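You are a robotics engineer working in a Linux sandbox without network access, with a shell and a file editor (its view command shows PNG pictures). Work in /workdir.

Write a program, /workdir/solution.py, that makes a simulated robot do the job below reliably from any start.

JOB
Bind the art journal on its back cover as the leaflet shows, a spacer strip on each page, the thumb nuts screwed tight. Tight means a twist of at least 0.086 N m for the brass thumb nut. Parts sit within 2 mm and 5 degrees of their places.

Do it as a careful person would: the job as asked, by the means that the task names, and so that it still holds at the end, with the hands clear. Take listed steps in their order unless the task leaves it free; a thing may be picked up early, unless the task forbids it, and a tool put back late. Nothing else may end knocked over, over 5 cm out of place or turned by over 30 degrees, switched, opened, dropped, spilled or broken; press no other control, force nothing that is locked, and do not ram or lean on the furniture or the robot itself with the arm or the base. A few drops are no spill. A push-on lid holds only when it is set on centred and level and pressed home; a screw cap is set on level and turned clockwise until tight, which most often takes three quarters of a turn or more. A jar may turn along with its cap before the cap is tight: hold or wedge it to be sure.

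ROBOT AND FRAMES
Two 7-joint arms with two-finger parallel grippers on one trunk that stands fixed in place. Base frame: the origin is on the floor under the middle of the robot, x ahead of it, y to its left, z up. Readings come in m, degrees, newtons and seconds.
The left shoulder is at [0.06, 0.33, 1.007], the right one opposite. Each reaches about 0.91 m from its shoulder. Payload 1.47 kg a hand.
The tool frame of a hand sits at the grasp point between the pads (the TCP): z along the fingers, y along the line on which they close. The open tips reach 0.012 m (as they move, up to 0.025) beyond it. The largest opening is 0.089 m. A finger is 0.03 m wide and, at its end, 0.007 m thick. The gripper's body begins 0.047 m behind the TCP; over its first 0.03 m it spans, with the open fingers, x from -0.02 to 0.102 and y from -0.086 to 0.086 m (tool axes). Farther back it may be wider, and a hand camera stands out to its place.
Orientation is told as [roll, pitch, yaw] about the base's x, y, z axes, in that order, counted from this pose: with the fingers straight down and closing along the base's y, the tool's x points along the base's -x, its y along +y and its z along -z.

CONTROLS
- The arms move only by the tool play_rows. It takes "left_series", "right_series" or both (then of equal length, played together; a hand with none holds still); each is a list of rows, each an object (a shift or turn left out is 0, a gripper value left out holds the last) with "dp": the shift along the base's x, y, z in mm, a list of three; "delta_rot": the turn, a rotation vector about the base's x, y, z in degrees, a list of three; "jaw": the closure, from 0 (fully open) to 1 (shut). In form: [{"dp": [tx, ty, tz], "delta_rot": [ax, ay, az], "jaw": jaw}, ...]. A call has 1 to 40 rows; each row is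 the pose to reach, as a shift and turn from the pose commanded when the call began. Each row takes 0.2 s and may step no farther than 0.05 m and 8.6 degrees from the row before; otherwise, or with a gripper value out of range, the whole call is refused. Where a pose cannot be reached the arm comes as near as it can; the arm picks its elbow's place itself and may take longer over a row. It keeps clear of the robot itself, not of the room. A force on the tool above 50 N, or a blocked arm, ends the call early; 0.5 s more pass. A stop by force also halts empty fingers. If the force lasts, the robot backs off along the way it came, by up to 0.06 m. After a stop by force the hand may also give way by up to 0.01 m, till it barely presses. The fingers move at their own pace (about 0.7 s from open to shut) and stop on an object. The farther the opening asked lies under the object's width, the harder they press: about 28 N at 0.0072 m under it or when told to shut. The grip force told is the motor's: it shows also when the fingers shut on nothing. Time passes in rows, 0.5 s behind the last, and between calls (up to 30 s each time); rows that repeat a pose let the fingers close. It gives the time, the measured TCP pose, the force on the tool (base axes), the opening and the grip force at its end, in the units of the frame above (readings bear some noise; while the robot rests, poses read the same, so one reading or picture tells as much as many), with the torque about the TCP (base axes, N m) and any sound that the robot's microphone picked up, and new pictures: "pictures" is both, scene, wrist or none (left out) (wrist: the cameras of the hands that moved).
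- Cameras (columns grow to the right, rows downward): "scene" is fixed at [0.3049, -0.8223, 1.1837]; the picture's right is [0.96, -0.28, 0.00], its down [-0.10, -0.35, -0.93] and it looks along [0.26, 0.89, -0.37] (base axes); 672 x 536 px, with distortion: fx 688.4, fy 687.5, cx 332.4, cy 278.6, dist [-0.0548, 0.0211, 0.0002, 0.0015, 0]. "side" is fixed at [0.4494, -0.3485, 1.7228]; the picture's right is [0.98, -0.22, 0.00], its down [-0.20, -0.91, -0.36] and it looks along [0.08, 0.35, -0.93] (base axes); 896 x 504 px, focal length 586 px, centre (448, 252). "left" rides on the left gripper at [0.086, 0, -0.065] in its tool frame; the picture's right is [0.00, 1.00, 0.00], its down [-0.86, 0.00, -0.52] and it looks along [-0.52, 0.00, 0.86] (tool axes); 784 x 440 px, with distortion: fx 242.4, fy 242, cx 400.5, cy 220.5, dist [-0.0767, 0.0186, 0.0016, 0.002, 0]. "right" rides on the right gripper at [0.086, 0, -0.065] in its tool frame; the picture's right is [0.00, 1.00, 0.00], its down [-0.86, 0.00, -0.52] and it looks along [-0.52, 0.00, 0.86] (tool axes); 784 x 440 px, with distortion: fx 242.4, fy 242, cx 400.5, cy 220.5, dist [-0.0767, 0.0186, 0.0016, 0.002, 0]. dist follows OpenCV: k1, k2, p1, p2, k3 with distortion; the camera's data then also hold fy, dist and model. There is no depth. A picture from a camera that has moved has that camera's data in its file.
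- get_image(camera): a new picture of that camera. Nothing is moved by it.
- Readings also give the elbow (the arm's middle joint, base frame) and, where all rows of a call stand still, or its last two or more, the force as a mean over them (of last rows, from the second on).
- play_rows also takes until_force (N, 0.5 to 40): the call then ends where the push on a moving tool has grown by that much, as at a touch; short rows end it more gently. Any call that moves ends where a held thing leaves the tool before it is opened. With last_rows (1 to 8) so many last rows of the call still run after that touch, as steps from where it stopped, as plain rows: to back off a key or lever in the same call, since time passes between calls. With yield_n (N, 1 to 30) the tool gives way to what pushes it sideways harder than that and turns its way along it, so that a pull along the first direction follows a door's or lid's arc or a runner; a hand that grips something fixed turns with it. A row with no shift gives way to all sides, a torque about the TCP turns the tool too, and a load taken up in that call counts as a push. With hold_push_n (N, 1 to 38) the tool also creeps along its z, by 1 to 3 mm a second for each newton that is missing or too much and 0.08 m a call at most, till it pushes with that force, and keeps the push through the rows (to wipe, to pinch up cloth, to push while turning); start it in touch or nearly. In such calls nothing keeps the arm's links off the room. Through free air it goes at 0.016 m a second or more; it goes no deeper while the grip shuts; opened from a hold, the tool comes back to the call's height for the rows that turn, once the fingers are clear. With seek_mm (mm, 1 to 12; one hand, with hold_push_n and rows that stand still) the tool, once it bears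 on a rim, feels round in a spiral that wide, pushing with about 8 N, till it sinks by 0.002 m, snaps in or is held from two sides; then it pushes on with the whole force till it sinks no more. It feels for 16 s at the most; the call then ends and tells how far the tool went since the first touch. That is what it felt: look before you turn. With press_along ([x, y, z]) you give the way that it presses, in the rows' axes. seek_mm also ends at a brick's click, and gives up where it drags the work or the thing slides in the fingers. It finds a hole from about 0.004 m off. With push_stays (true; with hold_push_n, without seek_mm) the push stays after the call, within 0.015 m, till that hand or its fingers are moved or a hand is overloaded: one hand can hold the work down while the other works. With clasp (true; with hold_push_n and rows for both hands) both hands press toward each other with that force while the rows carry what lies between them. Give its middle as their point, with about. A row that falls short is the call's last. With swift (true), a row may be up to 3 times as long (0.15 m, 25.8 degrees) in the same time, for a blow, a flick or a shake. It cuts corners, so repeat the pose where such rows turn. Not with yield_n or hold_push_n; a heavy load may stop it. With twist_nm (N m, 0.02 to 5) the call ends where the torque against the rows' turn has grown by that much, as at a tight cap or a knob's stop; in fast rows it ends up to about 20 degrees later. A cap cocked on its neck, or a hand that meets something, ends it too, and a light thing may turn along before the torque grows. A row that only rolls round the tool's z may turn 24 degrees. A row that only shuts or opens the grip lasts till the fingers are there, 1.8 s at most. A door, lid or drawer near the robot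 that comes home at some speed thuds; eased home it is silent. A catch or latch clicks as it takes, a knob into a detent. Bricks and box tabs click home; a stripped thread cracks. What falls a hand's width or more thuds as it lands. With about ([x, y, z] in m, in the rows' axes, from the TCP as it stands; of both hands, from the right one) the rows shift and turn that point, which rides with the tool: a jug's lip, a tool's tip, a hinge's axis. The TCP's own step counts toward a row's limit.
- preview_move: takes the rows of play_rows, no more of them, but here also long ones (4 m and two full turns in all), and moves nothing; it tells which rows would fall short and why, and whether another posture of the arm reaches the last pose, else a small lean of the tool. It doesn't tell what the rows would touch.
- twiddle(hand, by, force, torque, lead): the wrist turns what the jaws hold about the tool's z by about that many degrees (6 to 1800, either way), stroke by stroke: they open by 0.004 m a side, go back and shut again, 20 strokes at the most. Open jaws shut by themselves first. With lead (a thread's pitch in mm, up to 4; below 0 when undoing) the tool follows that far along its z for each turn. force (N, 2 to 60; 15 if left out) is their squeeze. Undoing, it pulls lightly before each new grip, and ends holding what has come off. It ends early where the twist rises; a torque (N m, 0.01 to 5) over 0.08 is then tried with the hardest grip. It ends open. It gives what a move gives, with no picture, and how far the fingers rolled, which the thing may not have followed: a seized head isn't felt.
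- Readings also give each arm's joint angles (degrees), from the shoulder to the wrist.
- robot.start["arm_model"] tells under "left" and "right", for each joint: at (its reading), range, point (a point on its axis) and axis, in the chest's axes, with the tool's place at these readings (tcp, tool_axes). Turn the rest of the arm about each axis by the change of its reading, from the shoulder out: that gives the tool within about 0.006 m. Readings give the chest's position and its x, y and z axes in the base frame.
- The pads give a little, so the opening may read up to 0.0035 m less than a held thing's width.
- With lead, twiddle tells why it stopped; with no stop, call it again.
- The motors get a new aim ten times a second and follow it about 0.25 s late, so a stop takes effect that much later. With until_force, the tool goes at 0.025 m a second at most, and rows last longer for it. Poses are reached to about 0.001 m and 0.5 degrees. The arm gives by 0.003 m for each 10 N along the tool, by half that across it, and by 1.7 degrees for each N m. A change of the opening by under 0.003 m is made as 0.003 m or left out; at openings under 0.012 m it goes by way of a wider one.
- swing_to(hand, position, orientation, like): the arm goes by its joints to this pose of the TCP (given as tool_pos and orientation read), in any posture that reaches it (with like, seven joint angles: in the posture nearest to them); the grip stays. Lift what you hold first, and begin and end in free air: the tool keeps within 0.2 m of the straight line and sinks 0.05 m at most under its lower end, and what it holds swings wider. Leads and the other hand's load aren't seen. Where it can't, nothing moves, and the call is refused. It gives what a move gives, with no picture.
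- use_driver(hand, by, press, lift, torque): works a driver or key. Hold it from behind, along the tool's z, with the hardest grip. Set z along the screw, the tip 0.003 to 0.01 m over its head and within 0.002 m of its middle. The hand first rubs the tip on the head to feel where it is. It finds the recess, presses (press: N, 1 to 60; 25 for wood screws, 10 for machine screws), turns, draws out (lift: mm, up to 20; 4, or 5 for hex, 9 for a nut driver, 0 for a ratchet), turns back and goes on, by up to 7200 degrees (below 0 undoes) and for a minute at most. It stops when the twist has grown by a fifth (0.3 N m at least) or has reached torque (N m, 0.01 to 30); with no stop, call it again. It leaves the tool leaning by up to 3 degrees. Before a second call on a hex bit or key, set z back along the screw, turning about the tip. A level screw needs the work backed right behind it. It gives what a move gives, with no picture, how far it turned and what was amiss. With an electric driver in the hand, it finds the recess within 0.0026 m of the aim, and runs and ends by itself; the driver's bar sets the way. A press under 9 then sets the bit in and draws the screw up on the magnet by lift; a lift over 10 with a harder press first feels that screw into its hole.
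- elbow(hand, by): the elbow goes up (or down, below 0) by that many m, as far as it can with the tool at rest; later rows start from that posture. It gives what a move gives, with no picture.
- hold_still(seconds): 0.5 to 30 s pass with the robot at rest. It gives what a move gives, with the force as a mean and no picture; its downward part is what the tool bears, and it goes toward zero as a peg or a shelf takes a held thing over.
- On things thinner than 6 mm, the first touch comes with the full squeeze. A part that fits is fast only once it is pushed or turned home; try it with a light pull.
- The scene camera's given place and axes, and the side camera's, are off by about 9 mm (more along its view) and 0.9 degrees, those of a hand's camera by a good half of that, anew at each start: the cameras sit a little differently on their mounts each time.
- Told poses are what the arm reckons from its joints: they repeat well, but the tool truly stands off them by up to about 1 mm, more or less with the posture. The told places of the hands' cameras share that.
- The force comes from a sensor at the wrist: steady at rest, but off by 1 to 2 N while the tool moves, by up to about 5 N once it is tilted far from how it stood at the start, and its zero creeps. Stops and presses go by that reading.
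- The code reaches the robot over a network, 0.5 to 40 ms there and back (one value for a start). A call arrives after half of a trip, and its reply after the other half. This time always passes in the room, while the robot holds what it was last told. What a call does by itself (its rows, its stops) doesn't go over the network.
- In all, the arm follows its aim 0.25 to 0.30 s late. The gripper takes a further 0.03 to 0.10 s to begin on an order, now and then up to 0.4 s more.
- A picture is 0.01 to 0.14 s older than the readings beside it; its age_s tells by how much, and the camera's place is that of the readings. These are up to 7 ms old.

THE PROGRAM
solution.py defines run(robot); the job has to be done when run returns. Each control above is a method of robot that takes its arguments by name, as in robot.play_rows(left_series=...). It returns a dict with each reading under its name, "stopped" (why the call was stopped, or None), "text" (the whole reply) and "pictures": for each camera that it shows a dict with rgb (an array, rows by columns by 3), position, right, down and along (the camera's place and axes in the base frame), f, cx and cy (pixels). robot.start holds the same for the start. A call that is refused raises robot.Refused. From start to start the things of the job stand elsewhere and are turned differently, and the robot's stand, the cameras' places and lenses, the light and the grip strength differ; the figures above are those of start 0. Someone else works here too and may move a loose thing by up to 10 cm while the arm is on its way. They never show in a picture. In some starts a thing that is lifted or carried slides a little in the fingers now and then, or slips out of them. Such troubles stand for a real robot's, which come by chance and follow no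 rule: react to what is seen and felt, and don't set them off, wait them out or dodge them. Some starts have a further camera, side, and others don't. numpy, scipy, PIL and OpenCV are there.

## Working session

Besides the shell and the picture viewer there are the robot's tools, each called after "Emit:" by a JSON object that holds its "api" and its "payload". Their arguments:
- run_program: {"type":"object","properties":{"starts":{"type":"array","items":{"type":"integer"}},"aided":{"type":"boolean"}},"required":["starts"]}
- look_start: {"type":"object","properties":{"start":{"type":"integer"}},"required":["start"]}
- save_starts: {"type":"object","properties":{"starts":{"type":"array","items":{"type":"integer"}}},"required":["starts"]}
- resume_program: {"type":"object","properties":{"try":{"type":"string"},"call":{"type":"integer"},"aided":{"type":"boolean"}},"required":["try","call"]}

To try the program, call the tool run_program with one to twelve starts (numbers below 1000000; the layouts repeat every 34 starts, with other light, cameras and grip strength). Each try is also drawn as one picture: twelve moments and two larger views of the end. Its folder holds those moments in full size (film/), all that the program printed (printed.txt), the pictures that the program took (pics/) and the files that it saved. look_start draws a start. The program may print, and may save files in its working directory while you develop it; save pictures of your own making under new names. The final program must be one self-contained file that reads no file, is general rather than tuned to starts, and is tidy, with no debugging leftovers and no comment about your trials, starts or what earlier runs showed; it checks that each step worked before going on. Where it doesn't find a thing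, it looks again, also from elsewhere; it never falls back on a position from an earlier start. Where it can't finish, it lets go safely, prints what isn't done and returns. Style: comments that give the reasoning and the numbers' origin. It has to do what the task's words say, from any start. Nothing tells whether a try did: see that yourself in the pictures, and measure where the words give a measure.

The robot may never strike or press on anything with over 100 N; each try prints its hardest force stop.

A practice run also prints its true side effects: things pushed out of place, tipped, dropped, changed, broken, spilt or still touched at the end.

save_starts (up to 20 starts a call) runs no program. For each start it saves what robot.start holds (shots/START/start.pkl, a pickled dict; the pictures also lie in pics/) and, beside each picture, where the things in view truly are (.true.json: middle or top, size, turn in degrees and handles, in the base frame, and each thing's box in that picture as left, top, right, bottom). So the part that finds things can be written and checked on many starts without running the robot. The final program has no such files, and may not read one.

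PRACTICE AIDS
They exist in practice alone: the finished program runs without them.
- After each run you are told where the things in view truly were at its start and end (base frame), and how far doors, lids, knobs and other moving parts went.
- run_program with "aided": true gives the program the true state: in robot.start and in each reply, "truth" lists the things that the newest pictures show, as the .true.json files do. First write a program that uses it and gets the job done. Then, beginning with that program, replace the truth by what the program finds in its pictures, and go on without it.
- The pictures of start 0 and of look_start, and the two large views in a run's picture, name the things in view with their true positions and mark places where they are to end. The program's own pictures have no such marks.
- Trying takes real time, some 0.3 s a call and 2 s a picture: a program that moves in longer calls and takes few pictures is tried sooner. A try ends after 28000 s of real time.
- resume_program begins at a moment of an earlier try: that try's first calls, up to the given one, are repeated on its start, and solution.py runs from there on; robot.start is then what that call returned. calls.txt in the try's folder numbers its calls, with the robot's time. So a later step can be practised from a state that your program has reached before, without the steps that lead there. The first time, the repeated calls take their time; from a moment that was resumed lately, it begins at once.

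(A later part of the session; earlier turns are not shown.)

```bash
cd /workdir && wc -l src/*.py tools/*.py && ls runs | tail -30
```

```text
   129 src/camera.py
    72 src/geometry.py
   181 src/gripper.py
     9 src/head.py
   458 src/job.py
    34 src/kit.py
   147 src/plan.py
    76 src/room.py
    78 src/survey.py
   238 src/vision.py
    61 tools/ba.py
     9 tools/ba2.py
    52 tools/base.py
     7 tools/build.py
    59 tools/devtail.py
     4 tools/ed.py
    16 tools/lay.py
    40 tools/lib.py
    44 tools/mock.py
    19 tools/mont.py
    16 tools/pics.py
    27 tools/plantest.py
    17 tools/reach.py
    26 tools/replay.py
    16 tools/rv.py
    19 tools/summ.py
    12 tools/t1.py
    11 tools/t10.py
    18 tools/t11.py
    23 tools/t12.py
    23 tools/t13.py
    35 tools/t14.py
    15 tools/t15.py
    21 tools/t2.py
    33 tools/t3.py
     9 tools/t4.py
    21 tools/t5.py
    22 tools/t6.py
    16 tools/t7.py
    10 tools/t8.py
    20 tools/t9.py
    13 tools/thr.py
    36 tools/x1.py
    25 tools/x2.py
    16 tools/x3.py
    18 tools/x4.py
  2251 total
010_start22
011_start13
011_start14
011_start2
011_start3
011_start39
011_start4
011_start48
011_start5
011_start6
011_start7
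012_start0
012_start1
012_start19
012_start22
012_start5
012_start6
013_start0
013_start19
013_start5
014_start0
014_start11
014_start17
014_start19
014_start22
014_start23
014_start31
014_start5
014_start6
014_start8
```

```bash
cd /workdir && cat src/head.py src/geometry.py src/kit.py src/gripper.py
```

```text
from collections import namedtuple
from functools import cache, cached_property
from itertools import combinations, product

import cv2
import numpy as np
from scipy.ndimage import binary_fill_holes
from scipy.optimize import least_squares
from scipy.spatial.transform import Rotation as Rot
# ---------------------------------------------------------------------------------------------
# Poses are 4 x 4 matrices in the base frame; lengths in m, angles in degrees.
# ---------------------------------------------------------------------------------------------
X, Y, Z = np.eye(3)


def unit(v):
    return v / np.linalg.norm(v, axis=-1, keepdims=True)


def wrap(degrees):
    return (degrees + 180.0) % 360.0 - 180.0


def azimuth(v):
    return np.degrees(np.arctan2(v[..., 1], v[..., 0]))


def ramp(value, zero, one):
    return np.clip((value - zero) / (one - zero), 0.0, 1.0)


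def shift(*xyz):
    pose = np.eye(4)
    pose[:3, 3] = np.ravel(xyz)
    return pose


def turn(axis, degrees=1.0):
    pose = np.eye(4)
    pose[:3, :3] = cv2.Rodrigues(np.radians(np.multiply(axis, float(degrees))))[0]
    return pose


def turn_between(start, end):
    return Rot.from_matrix(end[:3, :3] @ start[:3, :3].T).as_rotvec(degrees=True)


def apply(pose, points):
    return points @ pose[:3, :3].T + pose[:3, 3]


def invert(pose):
    return np.linalg.inv(pose)


def tilt(pose):
    return np.degrees(np.arccos(np.clip(pose[2, 2], -1, 1)))


def level(pose):
    return shift(pose[:3, 3]) @ turn(Z, azimuth(pose[:3, 0]))


def distance(a, b):
    return np.linalg.norm(a[:3, 3] - b[:3, 3])


def placed(poses, points):
    """The points under each of many poses."""
    return np.einsum("nij,mj->nmi", poses[:, :3, :3], points) + poses[:, None, :3, 3]


def circle(radius, z, count=48):
    angles = np.linspace(0, 2 * np.pi, count, endpoint=False)
    return np.c_[radius * np.cos(angles), radius * np.sin(angles), np.full(count, z)]


def corners_of(length, width, height, is_round=False):
    if is_round:
        return np.r_[circle(width / 2, height), circle(width / 2, 0)]
    return np.array(list(product((-0.5, 0.5), (-0.5, 0.5), (0, 1)))) * (length, width, height)
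# ---------------------------------------------------------------------------------------------
# The kit. Sizes are the parts' own, in m. A part's frame sits at the middle of its underside,
# x along its length, y toward the spine, z up; `spine` is how far its holes lie off the middle.
# A tint is (log red/green, log blue/green, log green) against the pale board in the same picture,
# which cancels light and colour cast; the bounds are drawn halfway to the next colour on the table.
# ---------------------------------------------------------------------------------------------
Kind = namedtuple("Kind", "name length width thick spine tint round")
BACK = Kind("back cover", 0.126, 0.058, 0.003, 0.019, ((-0.44, -0.13), (0.38, 0.95), (-4, -0.7)), False)
FRONT = BACK._replace(name="front cover")
BLUE = Kind("blue page", 0.120, 0.055, 0.0023, 0.0185, ((-3, -0.42), (0.35, 3), (-3, 1)), False)
YELLOW = BLUE._replace(name="yellow page", tint=((-0.25, 0.28), (-6, -0.55), (-1.6, 1)))
GREEN = BLUE._replace(name="green page", tint=((-3, -0.25), (-0.9, -0.05), (-3, 1)))
PINK = BLUE._replace(name="pink page", tint=((0.24, 3), (0.28, 3), (-3, 1)))
STRIP = Kind("spacer strip", 0.120, 0.015, 0.003, 0.0, ((0.09, 0.32), (-0.25, 0.13), (-2.2, -0.15)), False)
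WASHER = Kind("washer", 0.019, 0.019, 0.003, 0.0, ((-0.26, -0.06), (0.13, 0.44), (-1.3, 1)), True)
NUT = Kind("thumb nut", 0.018, 0.018, 0.010, 0.0, ((-0.2, 0.8), (-3, -0.33), (-3, 1)), True)
PAGES = (BLUE, YELLOW, GREEN, PINK)
GOLD = ((-0.2, 0.2), (-3, -0.33), (-3, 1))     # a nut's top; its wall mirrors the reddish wood
PALE = ((-0.09, 0.085), (-0.12, 0.13), (-1.2, 0.4))   # the boards, as against the orange table

# The leaflet's steps 2 to 12, from the back cover up.
STEPS = (BLUE, STRIP, YELLOW, STRIP, GREEN, STRIP, PINK, STRIP, FRONT, WASHER, WASHER, NUT, NUT)

HOLE = 0.006          # the holes' diameter; the posts are 5 mm thick and 3.2 mm at the tip
POSTS = (-0.042, 0.042)
POST_TOP = 0.038      # above the back cover's underside
SHOULDER = 0.0295     # here the thin threaded tip ends in a flat step
CHAMFER = 0.00045     # on a washer's rim
NUT_SINKS = 0.003     # a nut slips this far over the tip before its thread begins
PITCH = 0.0008
ART = 0.003           # the collage on a page and the dome on a nut stand this much higher at most
REST = 0.008          # the parts and the back cover lie this high above the board, on small rests
BOARD = 0.009         # the board's thickness
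LEAFLET = (0.420, 0.297)   # A3
# ---------------------------------------------------------------------------------------------
# The hands. A hand's pose is thought of as the bearing of its camera from the TCP (0 is away
# from the robot) with the fingers straight down, followed by a lean about a level axis.
# ---------------------------------------------------------------------------------------------
WIDEST = 0.089
DOWN = turn(X, 180)          # fingers down, camera at bearing 0
TOLD_ZERO = turn(Y, 180)     # the pose that orientations are told from


def tip_length(opening):
    """How far the fingertips reach beyond the TCP (found by touch): they swing on a linkage."""
    return np.interp(opening, [0, 0.018, 0.036, 0.055, 0.071, 0.089], [0.0245, 0.0254, 0.0247, 0.0222, 0.0187, 0.0124])


def hand_bodies(opening):
    """Corners of the convex bodies that a hand's own camera sees, in the tool frame: pads, links, palm."""
    tip, half = tip_length(opening), opening / 2
    pad = [(x, half + y, tip - z) for x in (-0.015, 0.015) for y, z in ((0, 0), (0.006, 0), (0, 0.038), (0.012, 0.038))]
    link = [(x, y, z) for x in (-0.014, 0.014)
            for y, z in ((half + 0.004, tip - 0.035), (half + 0.022, tip - 0.040), (0.012, -0.065), (0.066 + 0.45 * half, -0.065))]
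    palm = [(x * wide, y, z) for x in (-1, 1) for y in (-0.055, 0.055) for wide, z in ((0.026, -0.047), (0.031, -0.07))]
    return [np.array(body) * (1, side, 1) for body in (pad, link) for side in (1, -1)] + [np.array(palm)]


@cache
def hand_points(opening):
    """Points about 5 mm apart on those bodies, on the camera, on the box at the hand's back and on the wrist."""
    boxes = [((0.070, 0.104), (-0.015, 0.015), (-0.047, -0.082)), ((-0.063, -0.03), (-0.02, 0.02), (-0.075, -0.115))]
    points = np.vstack([np.linspace(a, b, 2 + int(np.linalg.norm(a - b) / 0.005))
                        for body in hand_bodies(opening) + [np.array(list(product(*box))) for box in boxes]
                        for a, b in combinations(body, 2) if np.sum(abs(a - b) > 1e-6) <= 2])
    wrist = [circle(0.045, z, 16) for z in np.linspace(-0.10, -0.28, 7)]
    return np.vstack([points[np.unique(np.round(points / 0.003), axis=0, return_index=True)[1]], *wrist])


def hand_pose(position, bearing, lean=(0, 0, 0)):
    return shift(position) @ turn(lean) @ turn(Z, bearing) @ DOWN


def bearing_and_lean(pose):
    normal = np.cross(-Z, pose[:3, 2])
    lean = normal / max(np.linalg.norm(normal), 1e-9) * (180 - tilt(pose))
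    return azimuth((turn(-lean) @ pose)[:3, 0]), lean


def glide(start, end, step=0.04):
    """Poses along the straight way, `step` m and 8 degrees apart at most (a row may take 50 mm and 8.6).

    The camera never swings through bearing 180, where the last joint has its stop.
    """
    a, b = (np.r_[pose[:3, 3], np.hstack(bearing_and_lean(pose))] for pose in (start, end))
    count = max(np.linalg.norm((b - a)[:3]) / step, (abs(b[3] - a[3]) + np.linalg.norm((b - a)[4:])) / 8, 1)
    return [hand_pose(v[:3], v[3], v[4:]) for v in np.linspace(a, b, int(np.ceil(count)) + 1)[1:]]


class Hand:
    def __init__(self, robot, name):
        self.robot, self.name, self.reading = robot, name, robot.start
        self.side = 1 if name == "left" else -1
        arm = robot.start["arm_model"][name]
        shoulder, elbow, wrist = (np.array(arm["point"][joint]) for joint in (0, 3, 4))
        self.shoulder = shoulder + robot.start["chest position"]
        self.arm_length = np.linalg.norm(elbow - shoulder) + np.linalg.norm(wrist - elbow)
        along = self.measured[:3, 2]
        self.wrist_behind = (arm["tcp"] - wrist) @ along
        self.wrist_beside = np.linalg.norm(np.cross(arm["tcp"] - wrist, along))
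        self.aim, self.readings_taken = self.measured, 1
        self.opening = WIDEST
        self.mount = np.zeros(6)
        # Out of the other arm's way: at shoulder height, a forearm ahead and a little outward.
        self.parking = hand_pose(self.shoulder + (0.45, 0.16 * self.side, 0), -90 * self.side)

    def read(self, key):
        return np.array(self.reading[f"{self.name}_{key}"])

    @property
    def measured(self):
        pose = shift(self.read("tool_pos"))
        pose[:3, :3] = Rot.from_euler("xyz", self.read("orientation"), degrees=True).as_matrix()
        return pose @ TOLD_ZERO

    @property
    def bearing(self):
        return bearing_and_lean(self.aim)[0]

    def holds(self, kind):
        """Whether the shut jaws stand as wide as this part; the pads give by up to 3.5 mm."""
        return self.opening == 0 and -0.0035 < self.read("gripper_width") - kind.width < 0.002

    def unfold(self):
        """Go to the parking place with the elbow up and the joints in the middle of their ranges.
        From a posture with the elbow out, the first joint meets its stop on the way across the bench."""
        angles = Rot.from_matrix((self.parking @ TOLD_ZERO)[:3, :3]).as_euler("xyz", degrees=True)
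        self.reading = self.robot.swing_to(hand=self.name, position=list(self.parking[:3, 3]), orientation=list(angles),
                                           like=[0, 0, 0, 100, 0, 80, -90])
        self.follow(self.parking, self.reading["stopped"])

    def spare_reach(self, pose):
        """By how many m the arm is longer than this pose needs; below 0 it falls short.

        The wrist joint can lie anywhere on a circle round the tool's axis. A pose with the camera
        within 40 degrees of facing the shoulder is too near the last joint's stop and counts as out of reach.
        """
        outward = pose[:3, 3] - self.shoulder
        bearing = bearing_and_lean(pose)[0]
        if abs(bearing - azimuth(outward)) > 140 or abs(bearing) > 170:
            return -1.0
        along = outward @ pose[:3, 2] - self.wrist_behind
        across = np.linalg.norm(np.cross(outward, pose[:3, 2])) - self.wrist_beside
        return self.arm_length - np.hypot(along, across)

    def play(self, poses, opening=None, **options):
        """Go through the poses, a row each. Returns why the arm was stopped, or None."""
        for first in range(0, len(poses), 40):
            chunk = poses[first:first + 40]
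            rows = [{"dp": list(1000 * (pose[:3, 3] - self.aim[:3, 3])), "delta_rot": list(turn_between(self.aim, pose))}
                    for pose in chunk]
            if opening is not None:
                self.opening = min(opening, WIDEST)
                rows[0]["jaw"] = 1 - self.opening / WIDEST
            self.reading = self.robot.play_rows(**{f"{self.name}_series": rows}, **options)
            self.follow(chunk[-1], self.reading["stopped"])
            if self.reading["stopped"] or distance(self.aim, chunk[-1]) > 0.01:
                return self.reading["stopped"] or "it fell short"
        return None

    def follow(self, goal, stopped):
        """Keep track of the commanded pose, which the rows count from and no reading tells.

        A move ends some 0.4 mm off it at random, so readings are averaged in; where the robot
        itself has changed the aim, the average starts anew.
        """
        measured = self.measured
        off, turned = measured[:3, 3] - goal[:3, 3], turn_between(goal, measured)
        astray = stopped or np.linalg.norm(off) > 0.0025 or np.linalg.norm(turned) > 1.5
        self.readings_taken = 1 if astray else min(self.readings_taken + 1, 8)
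        self.aim = turn(turned / self.readings_taken) @ goal
        self.aim[:3, 3] = goal[:3, 3] + off / self.readings_taken

    def move(self, pose, opening=None, step=0.04, **options):
        return self.play(glide(self.aim, pose, step), opening, **options)

    def rise(self, by, **options):
        return self.move(shift(0, 0, by) @ self.aim, **options)

    def sink(self, pose):
        """Go down to a pose until something is touched, slowly enough to stop within a mm. Returns the height left."""
        self.move(pose, step=0.0015, until_force=3)
        return self.measured[2, 3] - pose[2, 3]

    def rub(self, touch, radius):
        """Spiral out from a pose in light touch and in again, to find a hole. The arm gives 0.3 mm for
        each N, so this presses with 3 to 5 N. A slight twisting, out of step with the circles, lines up two holes."""
        poses = []
        for row, out in enumerate(1 - abs(np.linspace(-0.9, 1, 40))):
            aside = radius * out * np.array([np.cos(0.9 * row), np.sin(0.9 * row)])
            pose = turn(Z, 0.8 * out * np.sin(1.45 * row)) @ touch
            pose[:3, 3] = touch[:3, 3] + (*aside, -0.0009 - 0.0007 * out)
            poses.append(pose)
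        self.play(poses, until_force=9)

    def ease_down(self, goal, height, enough, radius, tries):
        """From a touch `height` above the goal, rub and sink until less than `enough` is left. Returns what is left."""
        touch = shift(0, 0, height) @ goal
        for _ in range(tries):
            if height > enough:
                self.rub(touch, radius)
                height = self.sink(goal)
        return height

    def set_jaws(self, opening):
        """Open or shut on the spot; 0 grips with the full 28 N."""
        return self.play([self.aim] * 2, opening)

    def view(self, picture):
        return View(picture, [apply(self.measured, body) for body in hand_bodies(self.read("gripper_width"))], self.mount)

    def look(self):
        """A picture with the arm at rest: pictures are older than the pose told with them."""
        self.reading = self.robot.hold_still(seconds=0.5)
        return self.view(self.robot.get_image(camera=self.name)["pictures"][self.name])
```

```bash
cd /workdir && cat src/camera.py src/vision.py
```

```text
BOARD_TINT = (0.23, -0.46, 5.0)   # the board's own tint, before a camera's cast and exposure


def mean_seen(values):
    values = np.ravel(values)
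    return np.nanmean(values) if np.isfinite(values).any() else np.nan


class View:
    """One picture, the place of the camera that took it, and the convex bodies of the hand that hide part of it."""

    def __init__(self, picture, bodies=(), mount=np.zeros(6)):
        self.rgb = picture["rgb"]
        self.focal = np.array([picture["f"], picture.get("fy") or picture["f"]])
        self.centre = np.array([picture["cx"], picture["cy"]])
        self.dist = np.array(picture.get("dist") if picture.get("dist") is not None else np.zeros(5), float)
        self.origin = np.array(picture["position"], float)
        self.axes = Rot.from_matrix(np.transpose([picture[k] for k in ("right", "down", "along")])).as_matrix()
        self.bodies, self.alike = bodies, {}
        self.remount(mount)

    def remount(self, mount):
        """Correct the camera's pose by a shift and a rotation vector in its own axes."""
        self.origin = self.origin + self.axes @ mount[:3]
        self.axes = self.axes @ Rot.from_rotvec(mount[3:]).as_matrix()
        self.hide([])

    def hide(self, bodies):
        """Take no notice of what shows where these convex bodies are."""
        self.bodies = [*self.bodies, *bodies]
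        hidden = np.zeros(self.rgb.shape[:2], np.uint8)
        for corners in self.bodies:
            cv2.fillConvexPoly(hidden, cv2.convexHull(self.project(corners).round().astype(np.int32)), 1)
        self.hidden = cv2.dilate(hidden, np.ones((3, 3), np.uint8))

    def sample(self, image, pixels):
        """Values of an image of this view at pixels; NaN outside it and behind the hand."""
        u, v = pixels.astype(np.float32).transpose(2, 0, 1)
        values = cv2.remap(image, u, v, cv2.INTER_LINEAR)
        values[cv2.remap(self.hidden, u, v, cv2.INTER_NEAREST, borderValue=1) > 0] = np.nan
        return values

    @cached_property
    def colour(self):
        return cv2.GaussianBlur(self.rgb.astype(np.float32), (0, 0), 0.6)

    @cached_property
    def tint(self):
        red, green, blue = np.log(self.colour + 4).transpose(2, 0, 1)
        tint = np.dstack([red - green, blue - green, green])
        some, board = tint[::3, ::3].reshape(-1, 3), np.array(BOARD_TINT)
        for spread in (0.13, 0.08, 0.06):
            alike = some[np.hypot(some[:, 0] - board[0], (some[:, 1] - board[1]) / 1.5) < spread]
            if len(alike) > 50:
                board = np.median(alike[alike[:, 2] >= np.percentile(alike[:, 2], 70)], axis=0)
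        return tint - board.astype(np.float32)

    def likeness(self, bounds):
        """0 to 1 for each pixel: does its tint lie within these (softened) bounds?"""
        if bounds not in self.alike:
            alike = np.ones(self.hidden.shape, np.float32)
            for channel, (low, high) in zip(self.tint.transpose(2, 0, 1), bounds):
                for bound, inward in ((low, 1), (high, -1)):
                    soft = inward * (0.025 + 0.12 * abs(bound))
                    alike *= ramp(channel, bound - soft, bound + soft)
            if bounds in (NUT.tint, GOLD):   # the highlight on brass has the colour of the lamp
                alike[binary_fill_holes(alike > 0.5) & (self.tint[..., 2] > 0)] = 1.0
            self.alike[bounds] = alike
        return self.alike[bounds]

    def share(self, bounds, points):
        """How much of what shows at these points has this tint; NaN if none of them shows."""
        return mean_seen(self.sample(self.likeness(bounds), self.project(points)[None]))

    def project(self, points):
        local = (points - self.origin) @ self.axes
        xy = np.clip(local[..., :2] / np.maximum(local[..., 2:], 1e-4), -4.0, 4.0)
        x, y = xy[..., 0], xy[..., 1]
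        k1, k2, p1, p2, k3 = self.dist
        r2 = x * x + y * y
        gain = 1 + r2 * (k1 + r2 * (k2 + r2 * k3))
        return np.stack([x * gain + 2 * p1 * x * y + p2 * (r2 + 2 * x * x),
                         y * gain + 2 * p2 * x * y + p1 * (r2 + 2 * y * y)], -1) * self.focal + self.centre

    def rays(self, pixels):
        """Unit rays through pixels, in the camera's own axes."""
        flat = cv2.undistortPointsIter(((pixels - self.centre) / self.focal)[:, None], np.eye(3), self.dist,
                                       None, None, (cv2.TERM_CRITERIA_COUNT, 30, 0))[:, 0]
        return unit(np.c_[flat, np.ones(len(flat))])


def calibrate(views):
    """Find how a hand camera really sits on its mount, from pictures of the still scene.

    Two rays to the same spot of texture must meet; the mount is chosen so that they do. Returns
    the mount's correction and the spots' places, or None if the pictures do not settle it.
    """
    sift = cv2.SIFT_create(contrastThreshold=0.015, enable_precise_upscale=True)
    features = []
    for view in views:
        spots, marks = sift.detectAndCompute(cv2.cvtColor(view.rgb, cv2.COLOR_RGB2GRAY), 1 - view.hidden)
        features.append((view.rays(np.array([s.pt for s in spots])), marks))
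    pairs = [(i, j, features[i][0][best.queryIdx], features[j][0][best.trainIdx])
             for i in range(len(views)) for j in range(i)
             for best, second in cv2.BFMatcher().knnMatch(features[i][1], features[j][1], k=2)
             if best.distance < 0.7 * second.distance]
    first, second, ray1, ray2 = map(np.array, zip(*pairs))
    origins, axes = np.array([v.origin for v in views]), np.array([v.axes for v in views])

    def meet(mount):
        origin, frame = origins + axes @ mount[:3], axes @ Rot.from_rotvec(mount[3:]).as_matrix()
        a, b = np.einsum("nij,nj->ni", frame[first], ray1), np.einsum("nij,nj->ni", frame[second], ray2)
        base, normal = origin[second] - origin[first], np.cross(a, b)
        sine = np.linalg.norm(normal, axis=1) + 1e-9
        far1, far2 = ((np.cross(base, r) * normal).sum(1) / sine ** 2 for r in (b, a))
        miss = (base * normal).sum(1) / sine / np.hypot(far1, far2) * views[0].focal[0]
        sound = (np.minimum(far1, far2) > 0.08) & (np.maximum(far1, far2) < 1.5) & (sine > 0.05)
        return miss, sound, origin[first] + a * far1[:, None]

    mount = np.zeros(6)
    for pixels in (6.0, 1.5, 0.5):
        miss, sound, _ = meet(mount)
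        keep = sound & (abs(miss) < 3 * pixels)
        fit = least_squares(lambda m: meet(m)[0][keep], mount, loss="cauchy", f_scale=pixels, x_scale=0.002)
        mount = fit.x
    miss, sound, places = meet(mount)
    keep = sound & (abs(miss) < 0.7)
    doubt = 0.4 * np.sqrt(np.diag(np.linalg.pinv(fit.jac.T @ fit.jac)))   # for rays good to 0.4 pixels
    return (mount, places[keep]) if keep.sum() > 100 and doubt[:3].max() < 0.0006 else None
def plan_view(views, tints, plane, half, cell):
    """Lay the views over one another on a plane. For each tint: +1 where it shows, -1 where not, 0 unseen."""
    xs, ys = (np.arange(-int(h / cell), int(h / cell) + 1) * cell for h in half)
    points = apply(plane, np.dstack([*np.meshgrid(xs, ys), np.zeros((len(ys), len(xs)))]))
    total, weights = np.zeros((len(tints), len(ys), len(xs)), np.float32), 1e-9
    for view in views:
        pixels, sight = view.project(points), view.origin - points
        shown = np.array([view.sample(view.likeness(tint), pixels) for tint in tints])
        # A view counts by the pixels that it spends on a cell.
        weight = ~np.isnan(shown[0]) * view.focal[0] ** 2 * abs(sight @ plane[:3, 2]) / np.linalg.norm(sight, axis=2) ** 3
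        total += (2 * np.nan_to_num(shown) - 1) * weight
        weights = weights + weight
    return (total / weights).astype(np.float32), points


def stencil(kind, degrees, cell):
    """Weights that sum to +1/2 over a part's outline and to -1/2 over a band around it."""
    band = max(0.004, 2 * cell)
    gap = kind.thick / 4   # seen at a slant, a thick part covers more than its footprint
    steps = int((np.hypot(kind.length, kind.width) / 2 + 2 * band) / cell)
    x, y = np.meshgrid(*[np.arange(-steps, steps + 1) * cell] * 2)
    if kind.round:
        outside = np.hypot(x, y) - kind.width / 2
    else:
        c, s = np.cos(np.radians(degrees)), np.sin(np.radians(degrees))
        outside = np.maximum(abs(c * x + s * y) - kind.length / 2, abs(c * y - s * x) - kind.width / 2)
    inner, near, far = (ramp(outside, limit + cell / 2, limit - cell / 2) for limit in (0, gap, gap + band))
    around = far - near
    return (inner / inner.sum() - around / around.sum()).astype(np.float32) / 2


def search(views, kind, centre, half, swing=90, cell=0.001, count=1):
    """The best places for a part in the plane of pose `centre`, within `half` (m, along its x and y)
    and `swing` degrees of it, as (score, pose), the best first. An empty board scores 0, a perfect match 1."""
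    to_top = shift(0, 0, kind.thick * (0.5 if kind is NUT else 1.0))
    margin = np.hypot(kind.length, kind.width) / 2 + 0.005
    (shown,), points = plan_view(views, [kind.tint], centre @ to_top, np.add(half, margin), cell)
    angles = [0.0] if kind.round else np.arange(-swing, swing + 1, 3.0)
    best, angle = np.full(shown.shape, -1.0), np.zeros(shown.shape)
    for degrees in angles:
        score = cv2.filter2D(shown, -1, stencil(kind, degrees, cell), borderType=cv2.BORDER_CONSTANT)
        angle[score > best] = degrees
        best = np.maximum(best, score)
    local = apply(invert(centre), points)
    best[(abs(local[..., :2]) > np.add(half, cell)).any(axis=2)] = -1.0
    found = []
    for _ in range(count):
        spot = np.unravel_index(np.argmax(best), best.shape)
        pose = centre @ shift(*local[spot][:2], 0) @ turn(Z, angle[spot])
        found.append((best[spot], pose))
        apart = abs(apply(invert(pose), points)[..., :2])
        best[(apart < 0.9 * np.array([kind.length, kind.width])).all(axis=2)] = -1.0
    return found


def edges_of(kind, pose, view):
    """Points on the edges that a part shows to this view (in the part's frame), the edges' outward
    normals in the picture, and on which of the part's four sides each point lies."""
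    corners = corners_of(kind.length, kind.width, kind.thick, kind.round)
    if kind is WASHER:
        corners = np.vstack([circle(kind.width / 2 - inset, z) for inset, z in
                             ((CHAMFER, 0), (0, CHAMFER), (0, kind.thick - CHAMFER), (CHAMFER, kind.thick))])
    local = (apply(pose, corners) - view.origin) @ view.axes
    hull = corners[cv2.convexHull((1000 * local[:, :2] / local[:, 2:]).astype(np.float32), returnPoints=False)[:, 0]]
    loops = [hull, circle(HOLE / 2, kind.thick, 24)] if kind is WASHER else [hull]
    segments = [ends for loop in loops for ends in zip(loop, np.roll(loop, -1, axis=0))]
    points, ahead = [], []
    for a, b in segments:
        length = np.linalg.norm(b - a)
        steps = max(30 if length > 0.014 else 1, round(length / 0.0015))   # a strip's short ends must count too
        points += [a + (b - a) * (i + 0.5) / steps for i in range(steps)]
        ahead += [(b - a) / length * 1e-4] * steps
    points = np.array(points)
    along = unit(view.project(apply(pose, points + ahead)) - view.project(apply(pose, points)))
    sides = np.round(azimuth(points / (kind.length, kind.width, 1)) / 90) % 4
    return points, np.c_[along[:, 1], -along[:, 0]], sides


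def sharpness(inner, outer):
    """The step in colour across an edge, as a share of the brightness there."""
    return np.linalg.norm(outer - inner, axis=-1) / ((inner + outer).mean(axis=-1) / 2 + 30)


def best_on_edges(view, kind, poses, handicaps):
    """Of these neighbouring poses, the one whose edges lie on the sharpest steps of colour, side by side."""
    points, normals, sides = edges_of(kind, poses[np.argmin(handicaps)], view)
    pixels = view.project(placed(poses, points))
    sharp = np.nan_to_num(sharpness(*(view.sample(view.colour, pixels + k * normals) for k in (-0.7, 0.7))), nan=0.02)
    score = np.mean([(sharp / (sharp + 0.12))[:, sides == side].mean(axis=1) for side in range(4)], axis=0)
    return poses[np.argmax(score - handicaps)]


def edge_offsets(view, kind, pixels, normals, window):
    """How far out along each normal the part's edge lies (pixels), and how clear it is (0 to 1; NaN unseen).

    The edge is the steepest change of colour, preferring one where the part's own hue ends.
    """
    steps = np.arange(-window - 3, window + 3.01, 0.5)
    line = pixels[:, None] + normals[:, None] * steps[:, None]
    colour, alike = view.sample(view.colour, line), view.sample(view.likeness(kind.tint), line)
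    seen = ~np.isnan(alike[:, abs(steps) <= 1.5]).any(axis=1)
    span = len(steps) - 12

    def at(values, k):
        return values[:, 6 + k:6 + k + span]

    slope = np.nan_to_num(np.linalg.norm(at(colour, 1) - at(colour, -1), axis=2))
    slope /= np.nan_to_num(colour).mean(axis=(1, 2))[:, None] + 30
    ends = np.clip(sum(np.nan_to_num(at(alike, -k) - at(alike, k)) for k in (3, 4, 5, 6)) / 4, 0, 1)
    peak = (slope >= np.roll(slope, 1, axis=1)) & (slope > np.roll(slope, -1, axis=1))
    peak[:, [0, -1]] = False
    score = peak * slope / (slope + 0.08) * (0.25 + ends) * np.exp(-0.5 * (steps[6:-6] / (1.2 * window)) ** 2)
    rows, best = np.arange(len(pixels)), score.argmax(axis=1).clip(1, span - 2)
    before, top, after = (slope[rows, best + k] for k in (-1, 0, 1))
    offset = steps[6 + best] + 0.25 * np.clip((after - before) / np.maximum(2 * top - before - after, 1e-6), -1, 1)
    clear = peak[rows, best] * ramp(top, 0.02, 0.06) * (0.6 + 0.4 * ramp(ends[rows, best], 0.1, 0.5))
    return offset, np.where(seen, clear, np.nan)


Fit = namedtuple("Fit", "pose support seen doubt bias")


def fit_outline(views, kind, pose, slack, windows=(7, 5, 3, 2, 1.5)):
    """Lay a part's outline on its edges in the views. `slack` is how far the pose may be off:
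    along its own x, y, z (m) and about them (degrees). A seventh unknown takes up the fraction of a
    pixel by which blur moves all edges outward or inward."""
    def moved(x):
        return pose @ shift(x[:3]) @ turn(x[3:6])

    slack = np.r_[slack, 0.15]
    x, nudges = np.zeros(7), np.diag([1e-4] * 3 + [0.1] * 3 + [0])[:6]
    for window in windows:
        slopes, offsets, clear, sides = [], [], [], []
        for view in views:
            points, normals, side = edges_of(kind, moved(x), view)
            pixels = view.project(apply(moved(x), points))
            offset, weight = edge_offsets(view, kind, pixels + x[6] * normals, normals, window)
            slopes.append(np.transpose([((view.project(apply(moved(x + n), points)) - pixels) * normals).sum(1) / n.max()
                                        for n in nudges] + [np.ones(len(points))]))
            offsets.append(offset)
            clear.append(weight)
            sides.append(side)
        slopes, offsets, clear, sides = map(np.concatenate, (slopes, offsets, clear, sides))
        step = np.zeros(7)
        for width in np.linspace(1.0, 0.4, 6) * window:
            # Neighbouring points share their errors, so each counts as good to 1.5 pixels only.
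            weight = np.nan_to_num(clear) / (1 + ((offsets - slopes @ step) / width) ** 2) ** 2 / 1.5 ** 2
            normal = slopes.T @ (slopes * weight[:, None]) + np.diag(slack ** -2.0)
            step = np.linalg.solve(normal, slopes.T @ (weight * offsets) - x / slack ** 2)
        x = x + step
    agree = clear * (abs(offsets - slopes @ step) < 0.8)
    seen = [agree[(sides == side) & ~np.isnan(agree)] for side in range(4)]
    support = np.array([a.mean() if len(a) >= 5 else np.nan for a in seen])
    return Fit(moved(x), support, np.mean(~np.isnan(agree)), np.sqrt(np.diag(np.linalg.inv(normal)))[:6], x[6])


def spine_side(views, kind, pose):
    """The pose or its half turn, whichever has the holes (on the back cover: the posts) where they show."""
    def evidence(pose):
        if kind is BACK:
            shafts = np.array([(x, kind.spine, z) for x in POSTS for z in np.linspace(0.008, POST_TOP, 15)])
            return mean_seen([view.share(NUT.tint, apply(pose, shafts)) for view in views])
        return mean_seen([np.median(sharpness(*(view.sample(view.colour, view.project(apply(pose, ring))[None]) for ring in rings)))
                          for view in views for x in POSTS
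                          for rings in [[circle(r * HOLE, kind.thick, 16) + (x, kind.spine, 0) for r in (0.25, 0.75)]]])

    other = pose @ turn(Z, 180)
    return other if kind.spine and evidence(other) > evidence(pose) + 0.2 else pose


def is_sure(fit):
    """Three sides of a part at least show an edge where the fitted outline runs."""
    return np.sum(fit.support > 0.45) >= min(3, np.isfinite(fit.support).sum()) >= 2


def see_held(view, grip, pose):
    """Where a part is between the pads. They fix it crosswise, but it may slide and tip between them."""
    kind, pivot = grip.kind, shift(grip.offset, 0, 0)
    grid = np.array(list(product(np.arange(-0.012, 0.0121, 0.0005), [0] if kind.round else np.arange(-8, 8.1),
                                 np.arange(-0.006, 0.0061, 0.001))))
    poses = np.array([pose @ pivot @ shift(x, 0, z) @ turn(Y, tip) @ invert(pivot) for x, tip, z in grid])
    # One view can hardly tell along from down for a small part; of the two, down is the likelier slide.
    pose = best_on_edges(view, kind, poses, 0.04 * np.linalg.norm(grid / (0.004, 8, 0.008), axis=1))
    return fit_outline([view], kind, pose, (0.0007, 0.0005, 0.001, 1, 1, 1), (2.5, 2, 1.5))


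def see_stacked(view, kind, pose, slack):
    """Where a sheet lies on the book, if within 3 mm sideways and `slack` in height of the pose."""
    aside = np.arange(-0.003, 0.0031, 0.0005)
    grid = np.array(list(product(aside, aside, np.linspace(-slack, slack, 5), (-1, 0, 1))))
    poses = np.array([pose @ shift(x, y, z) @ turn(Z, yaw) for x, y, z, yaw in grid])
    pose = best_on_edges(view, kind, poses, 0.02 * np.linalg.norm(grid / (0.003, 0.003, slack, 2), axis=1))
    return fit_outline([view], kind, pose, (0.001, 0.001, slack / 2, 0.7, 0.3, 1), (2.5, 2, 1.5))


def see_near(views, kind, pose):
    """The part, if it lies about where this pose says; else None."""
    score, place = search(views, kind, pose, (max(kind.length / 4, 0.008), 0.008), swing=9)[0]
    fit = fit_outline(views, kind, place, (0.003, 0.003, 0.002, 0.7, 0.7, 2))
    return fit.pose if score > 0.25 and is_sure(fit) else None


def outline(kind, grown):
    """48 points round a part at half its height, on an outline grown by so much."""
    if kind.round:
        return circle(kind.width / 2 + grown, kind.thick / 2)
    square = circle(1, 0) / abs(circle(1, 0)).max(axis=1, keepdims=True)
    return square * (kind.length / 2 + grown, kind.width / 2 + grown, 0) + kind.thick / 2 * Z


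def lean_to_fit(views, kind, pose):
    """From a level guess, shift and tilt a part until its tint shows within its outline and not round it.
    Each round draws poses round the best tenth of the last. Returns the score, as of search(), and the pose."""
    grown = np.array([-0.005, -0.0025, -0.0007, 0.0018, 0.003, 0.005])
    points, weights = np.vstack([outline(kind, by) for by in grown]), np.repeat(-np.sign(grown), 48) / (48 * len(grown))
    random = np.random.default_rng(0)
    mean, spread = np.zeros(6), np.diag([0.007, 0.007, 0.007, 20, 15, 6]) ** 2
    for _ in range(14):
        drawn = random.multivariate_normal(mean, spread, 300)
        poses = np.array([pose @ shift(x[:3]) @ turn(x[3:] * (1, 1, not kind.round)) for x in drawn])
        shown = [2 * view.sample(view.likeness(kind.tint), view.project(placed(poses, points))) - 1 for view in views]
        scores = np.nan_to_num(shown).mean(axis=0) @ weights
        best = drawn[np.argsort(scores)[-30:]]
        mean, spread = best.mean(axis=0), 0.8 * np.cov(best.T) + 0.3 * spread
    return scores.max(), poses[scores.argmax()]


def see_astray(views, kind, around):
    """A part that was dropped or moved, within 12 cm of the level pose `around` at the height of the
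    rests: it may lie on the table, on other parts or against the posts. None if it does not show."""
    hits = [hit for z in np.arange(-REST - BOARD, POST_TOP, BOARD)
            for hit in search(views, kind, around @ shift(0, 0, z), (0.12, 0.12), cell=0.002, count=2)]
    hits = [hit if kind is NUT else lean_to_fit(views, kind, hit[1]) for hit in sorted(hits, key=lambda hit: -hit[0])[:5]]
    for score, pose in sorted(hits, key=lambda hit: -hit[0]):
        fit = fit_outline(views, kind, pose, (0.003, 0.003, 0.003, 4, 4, 2), (5, 3, 2, 1.5))
        if score > 0.25 and is_sure(fit):
            return fit.pose
    return None
```

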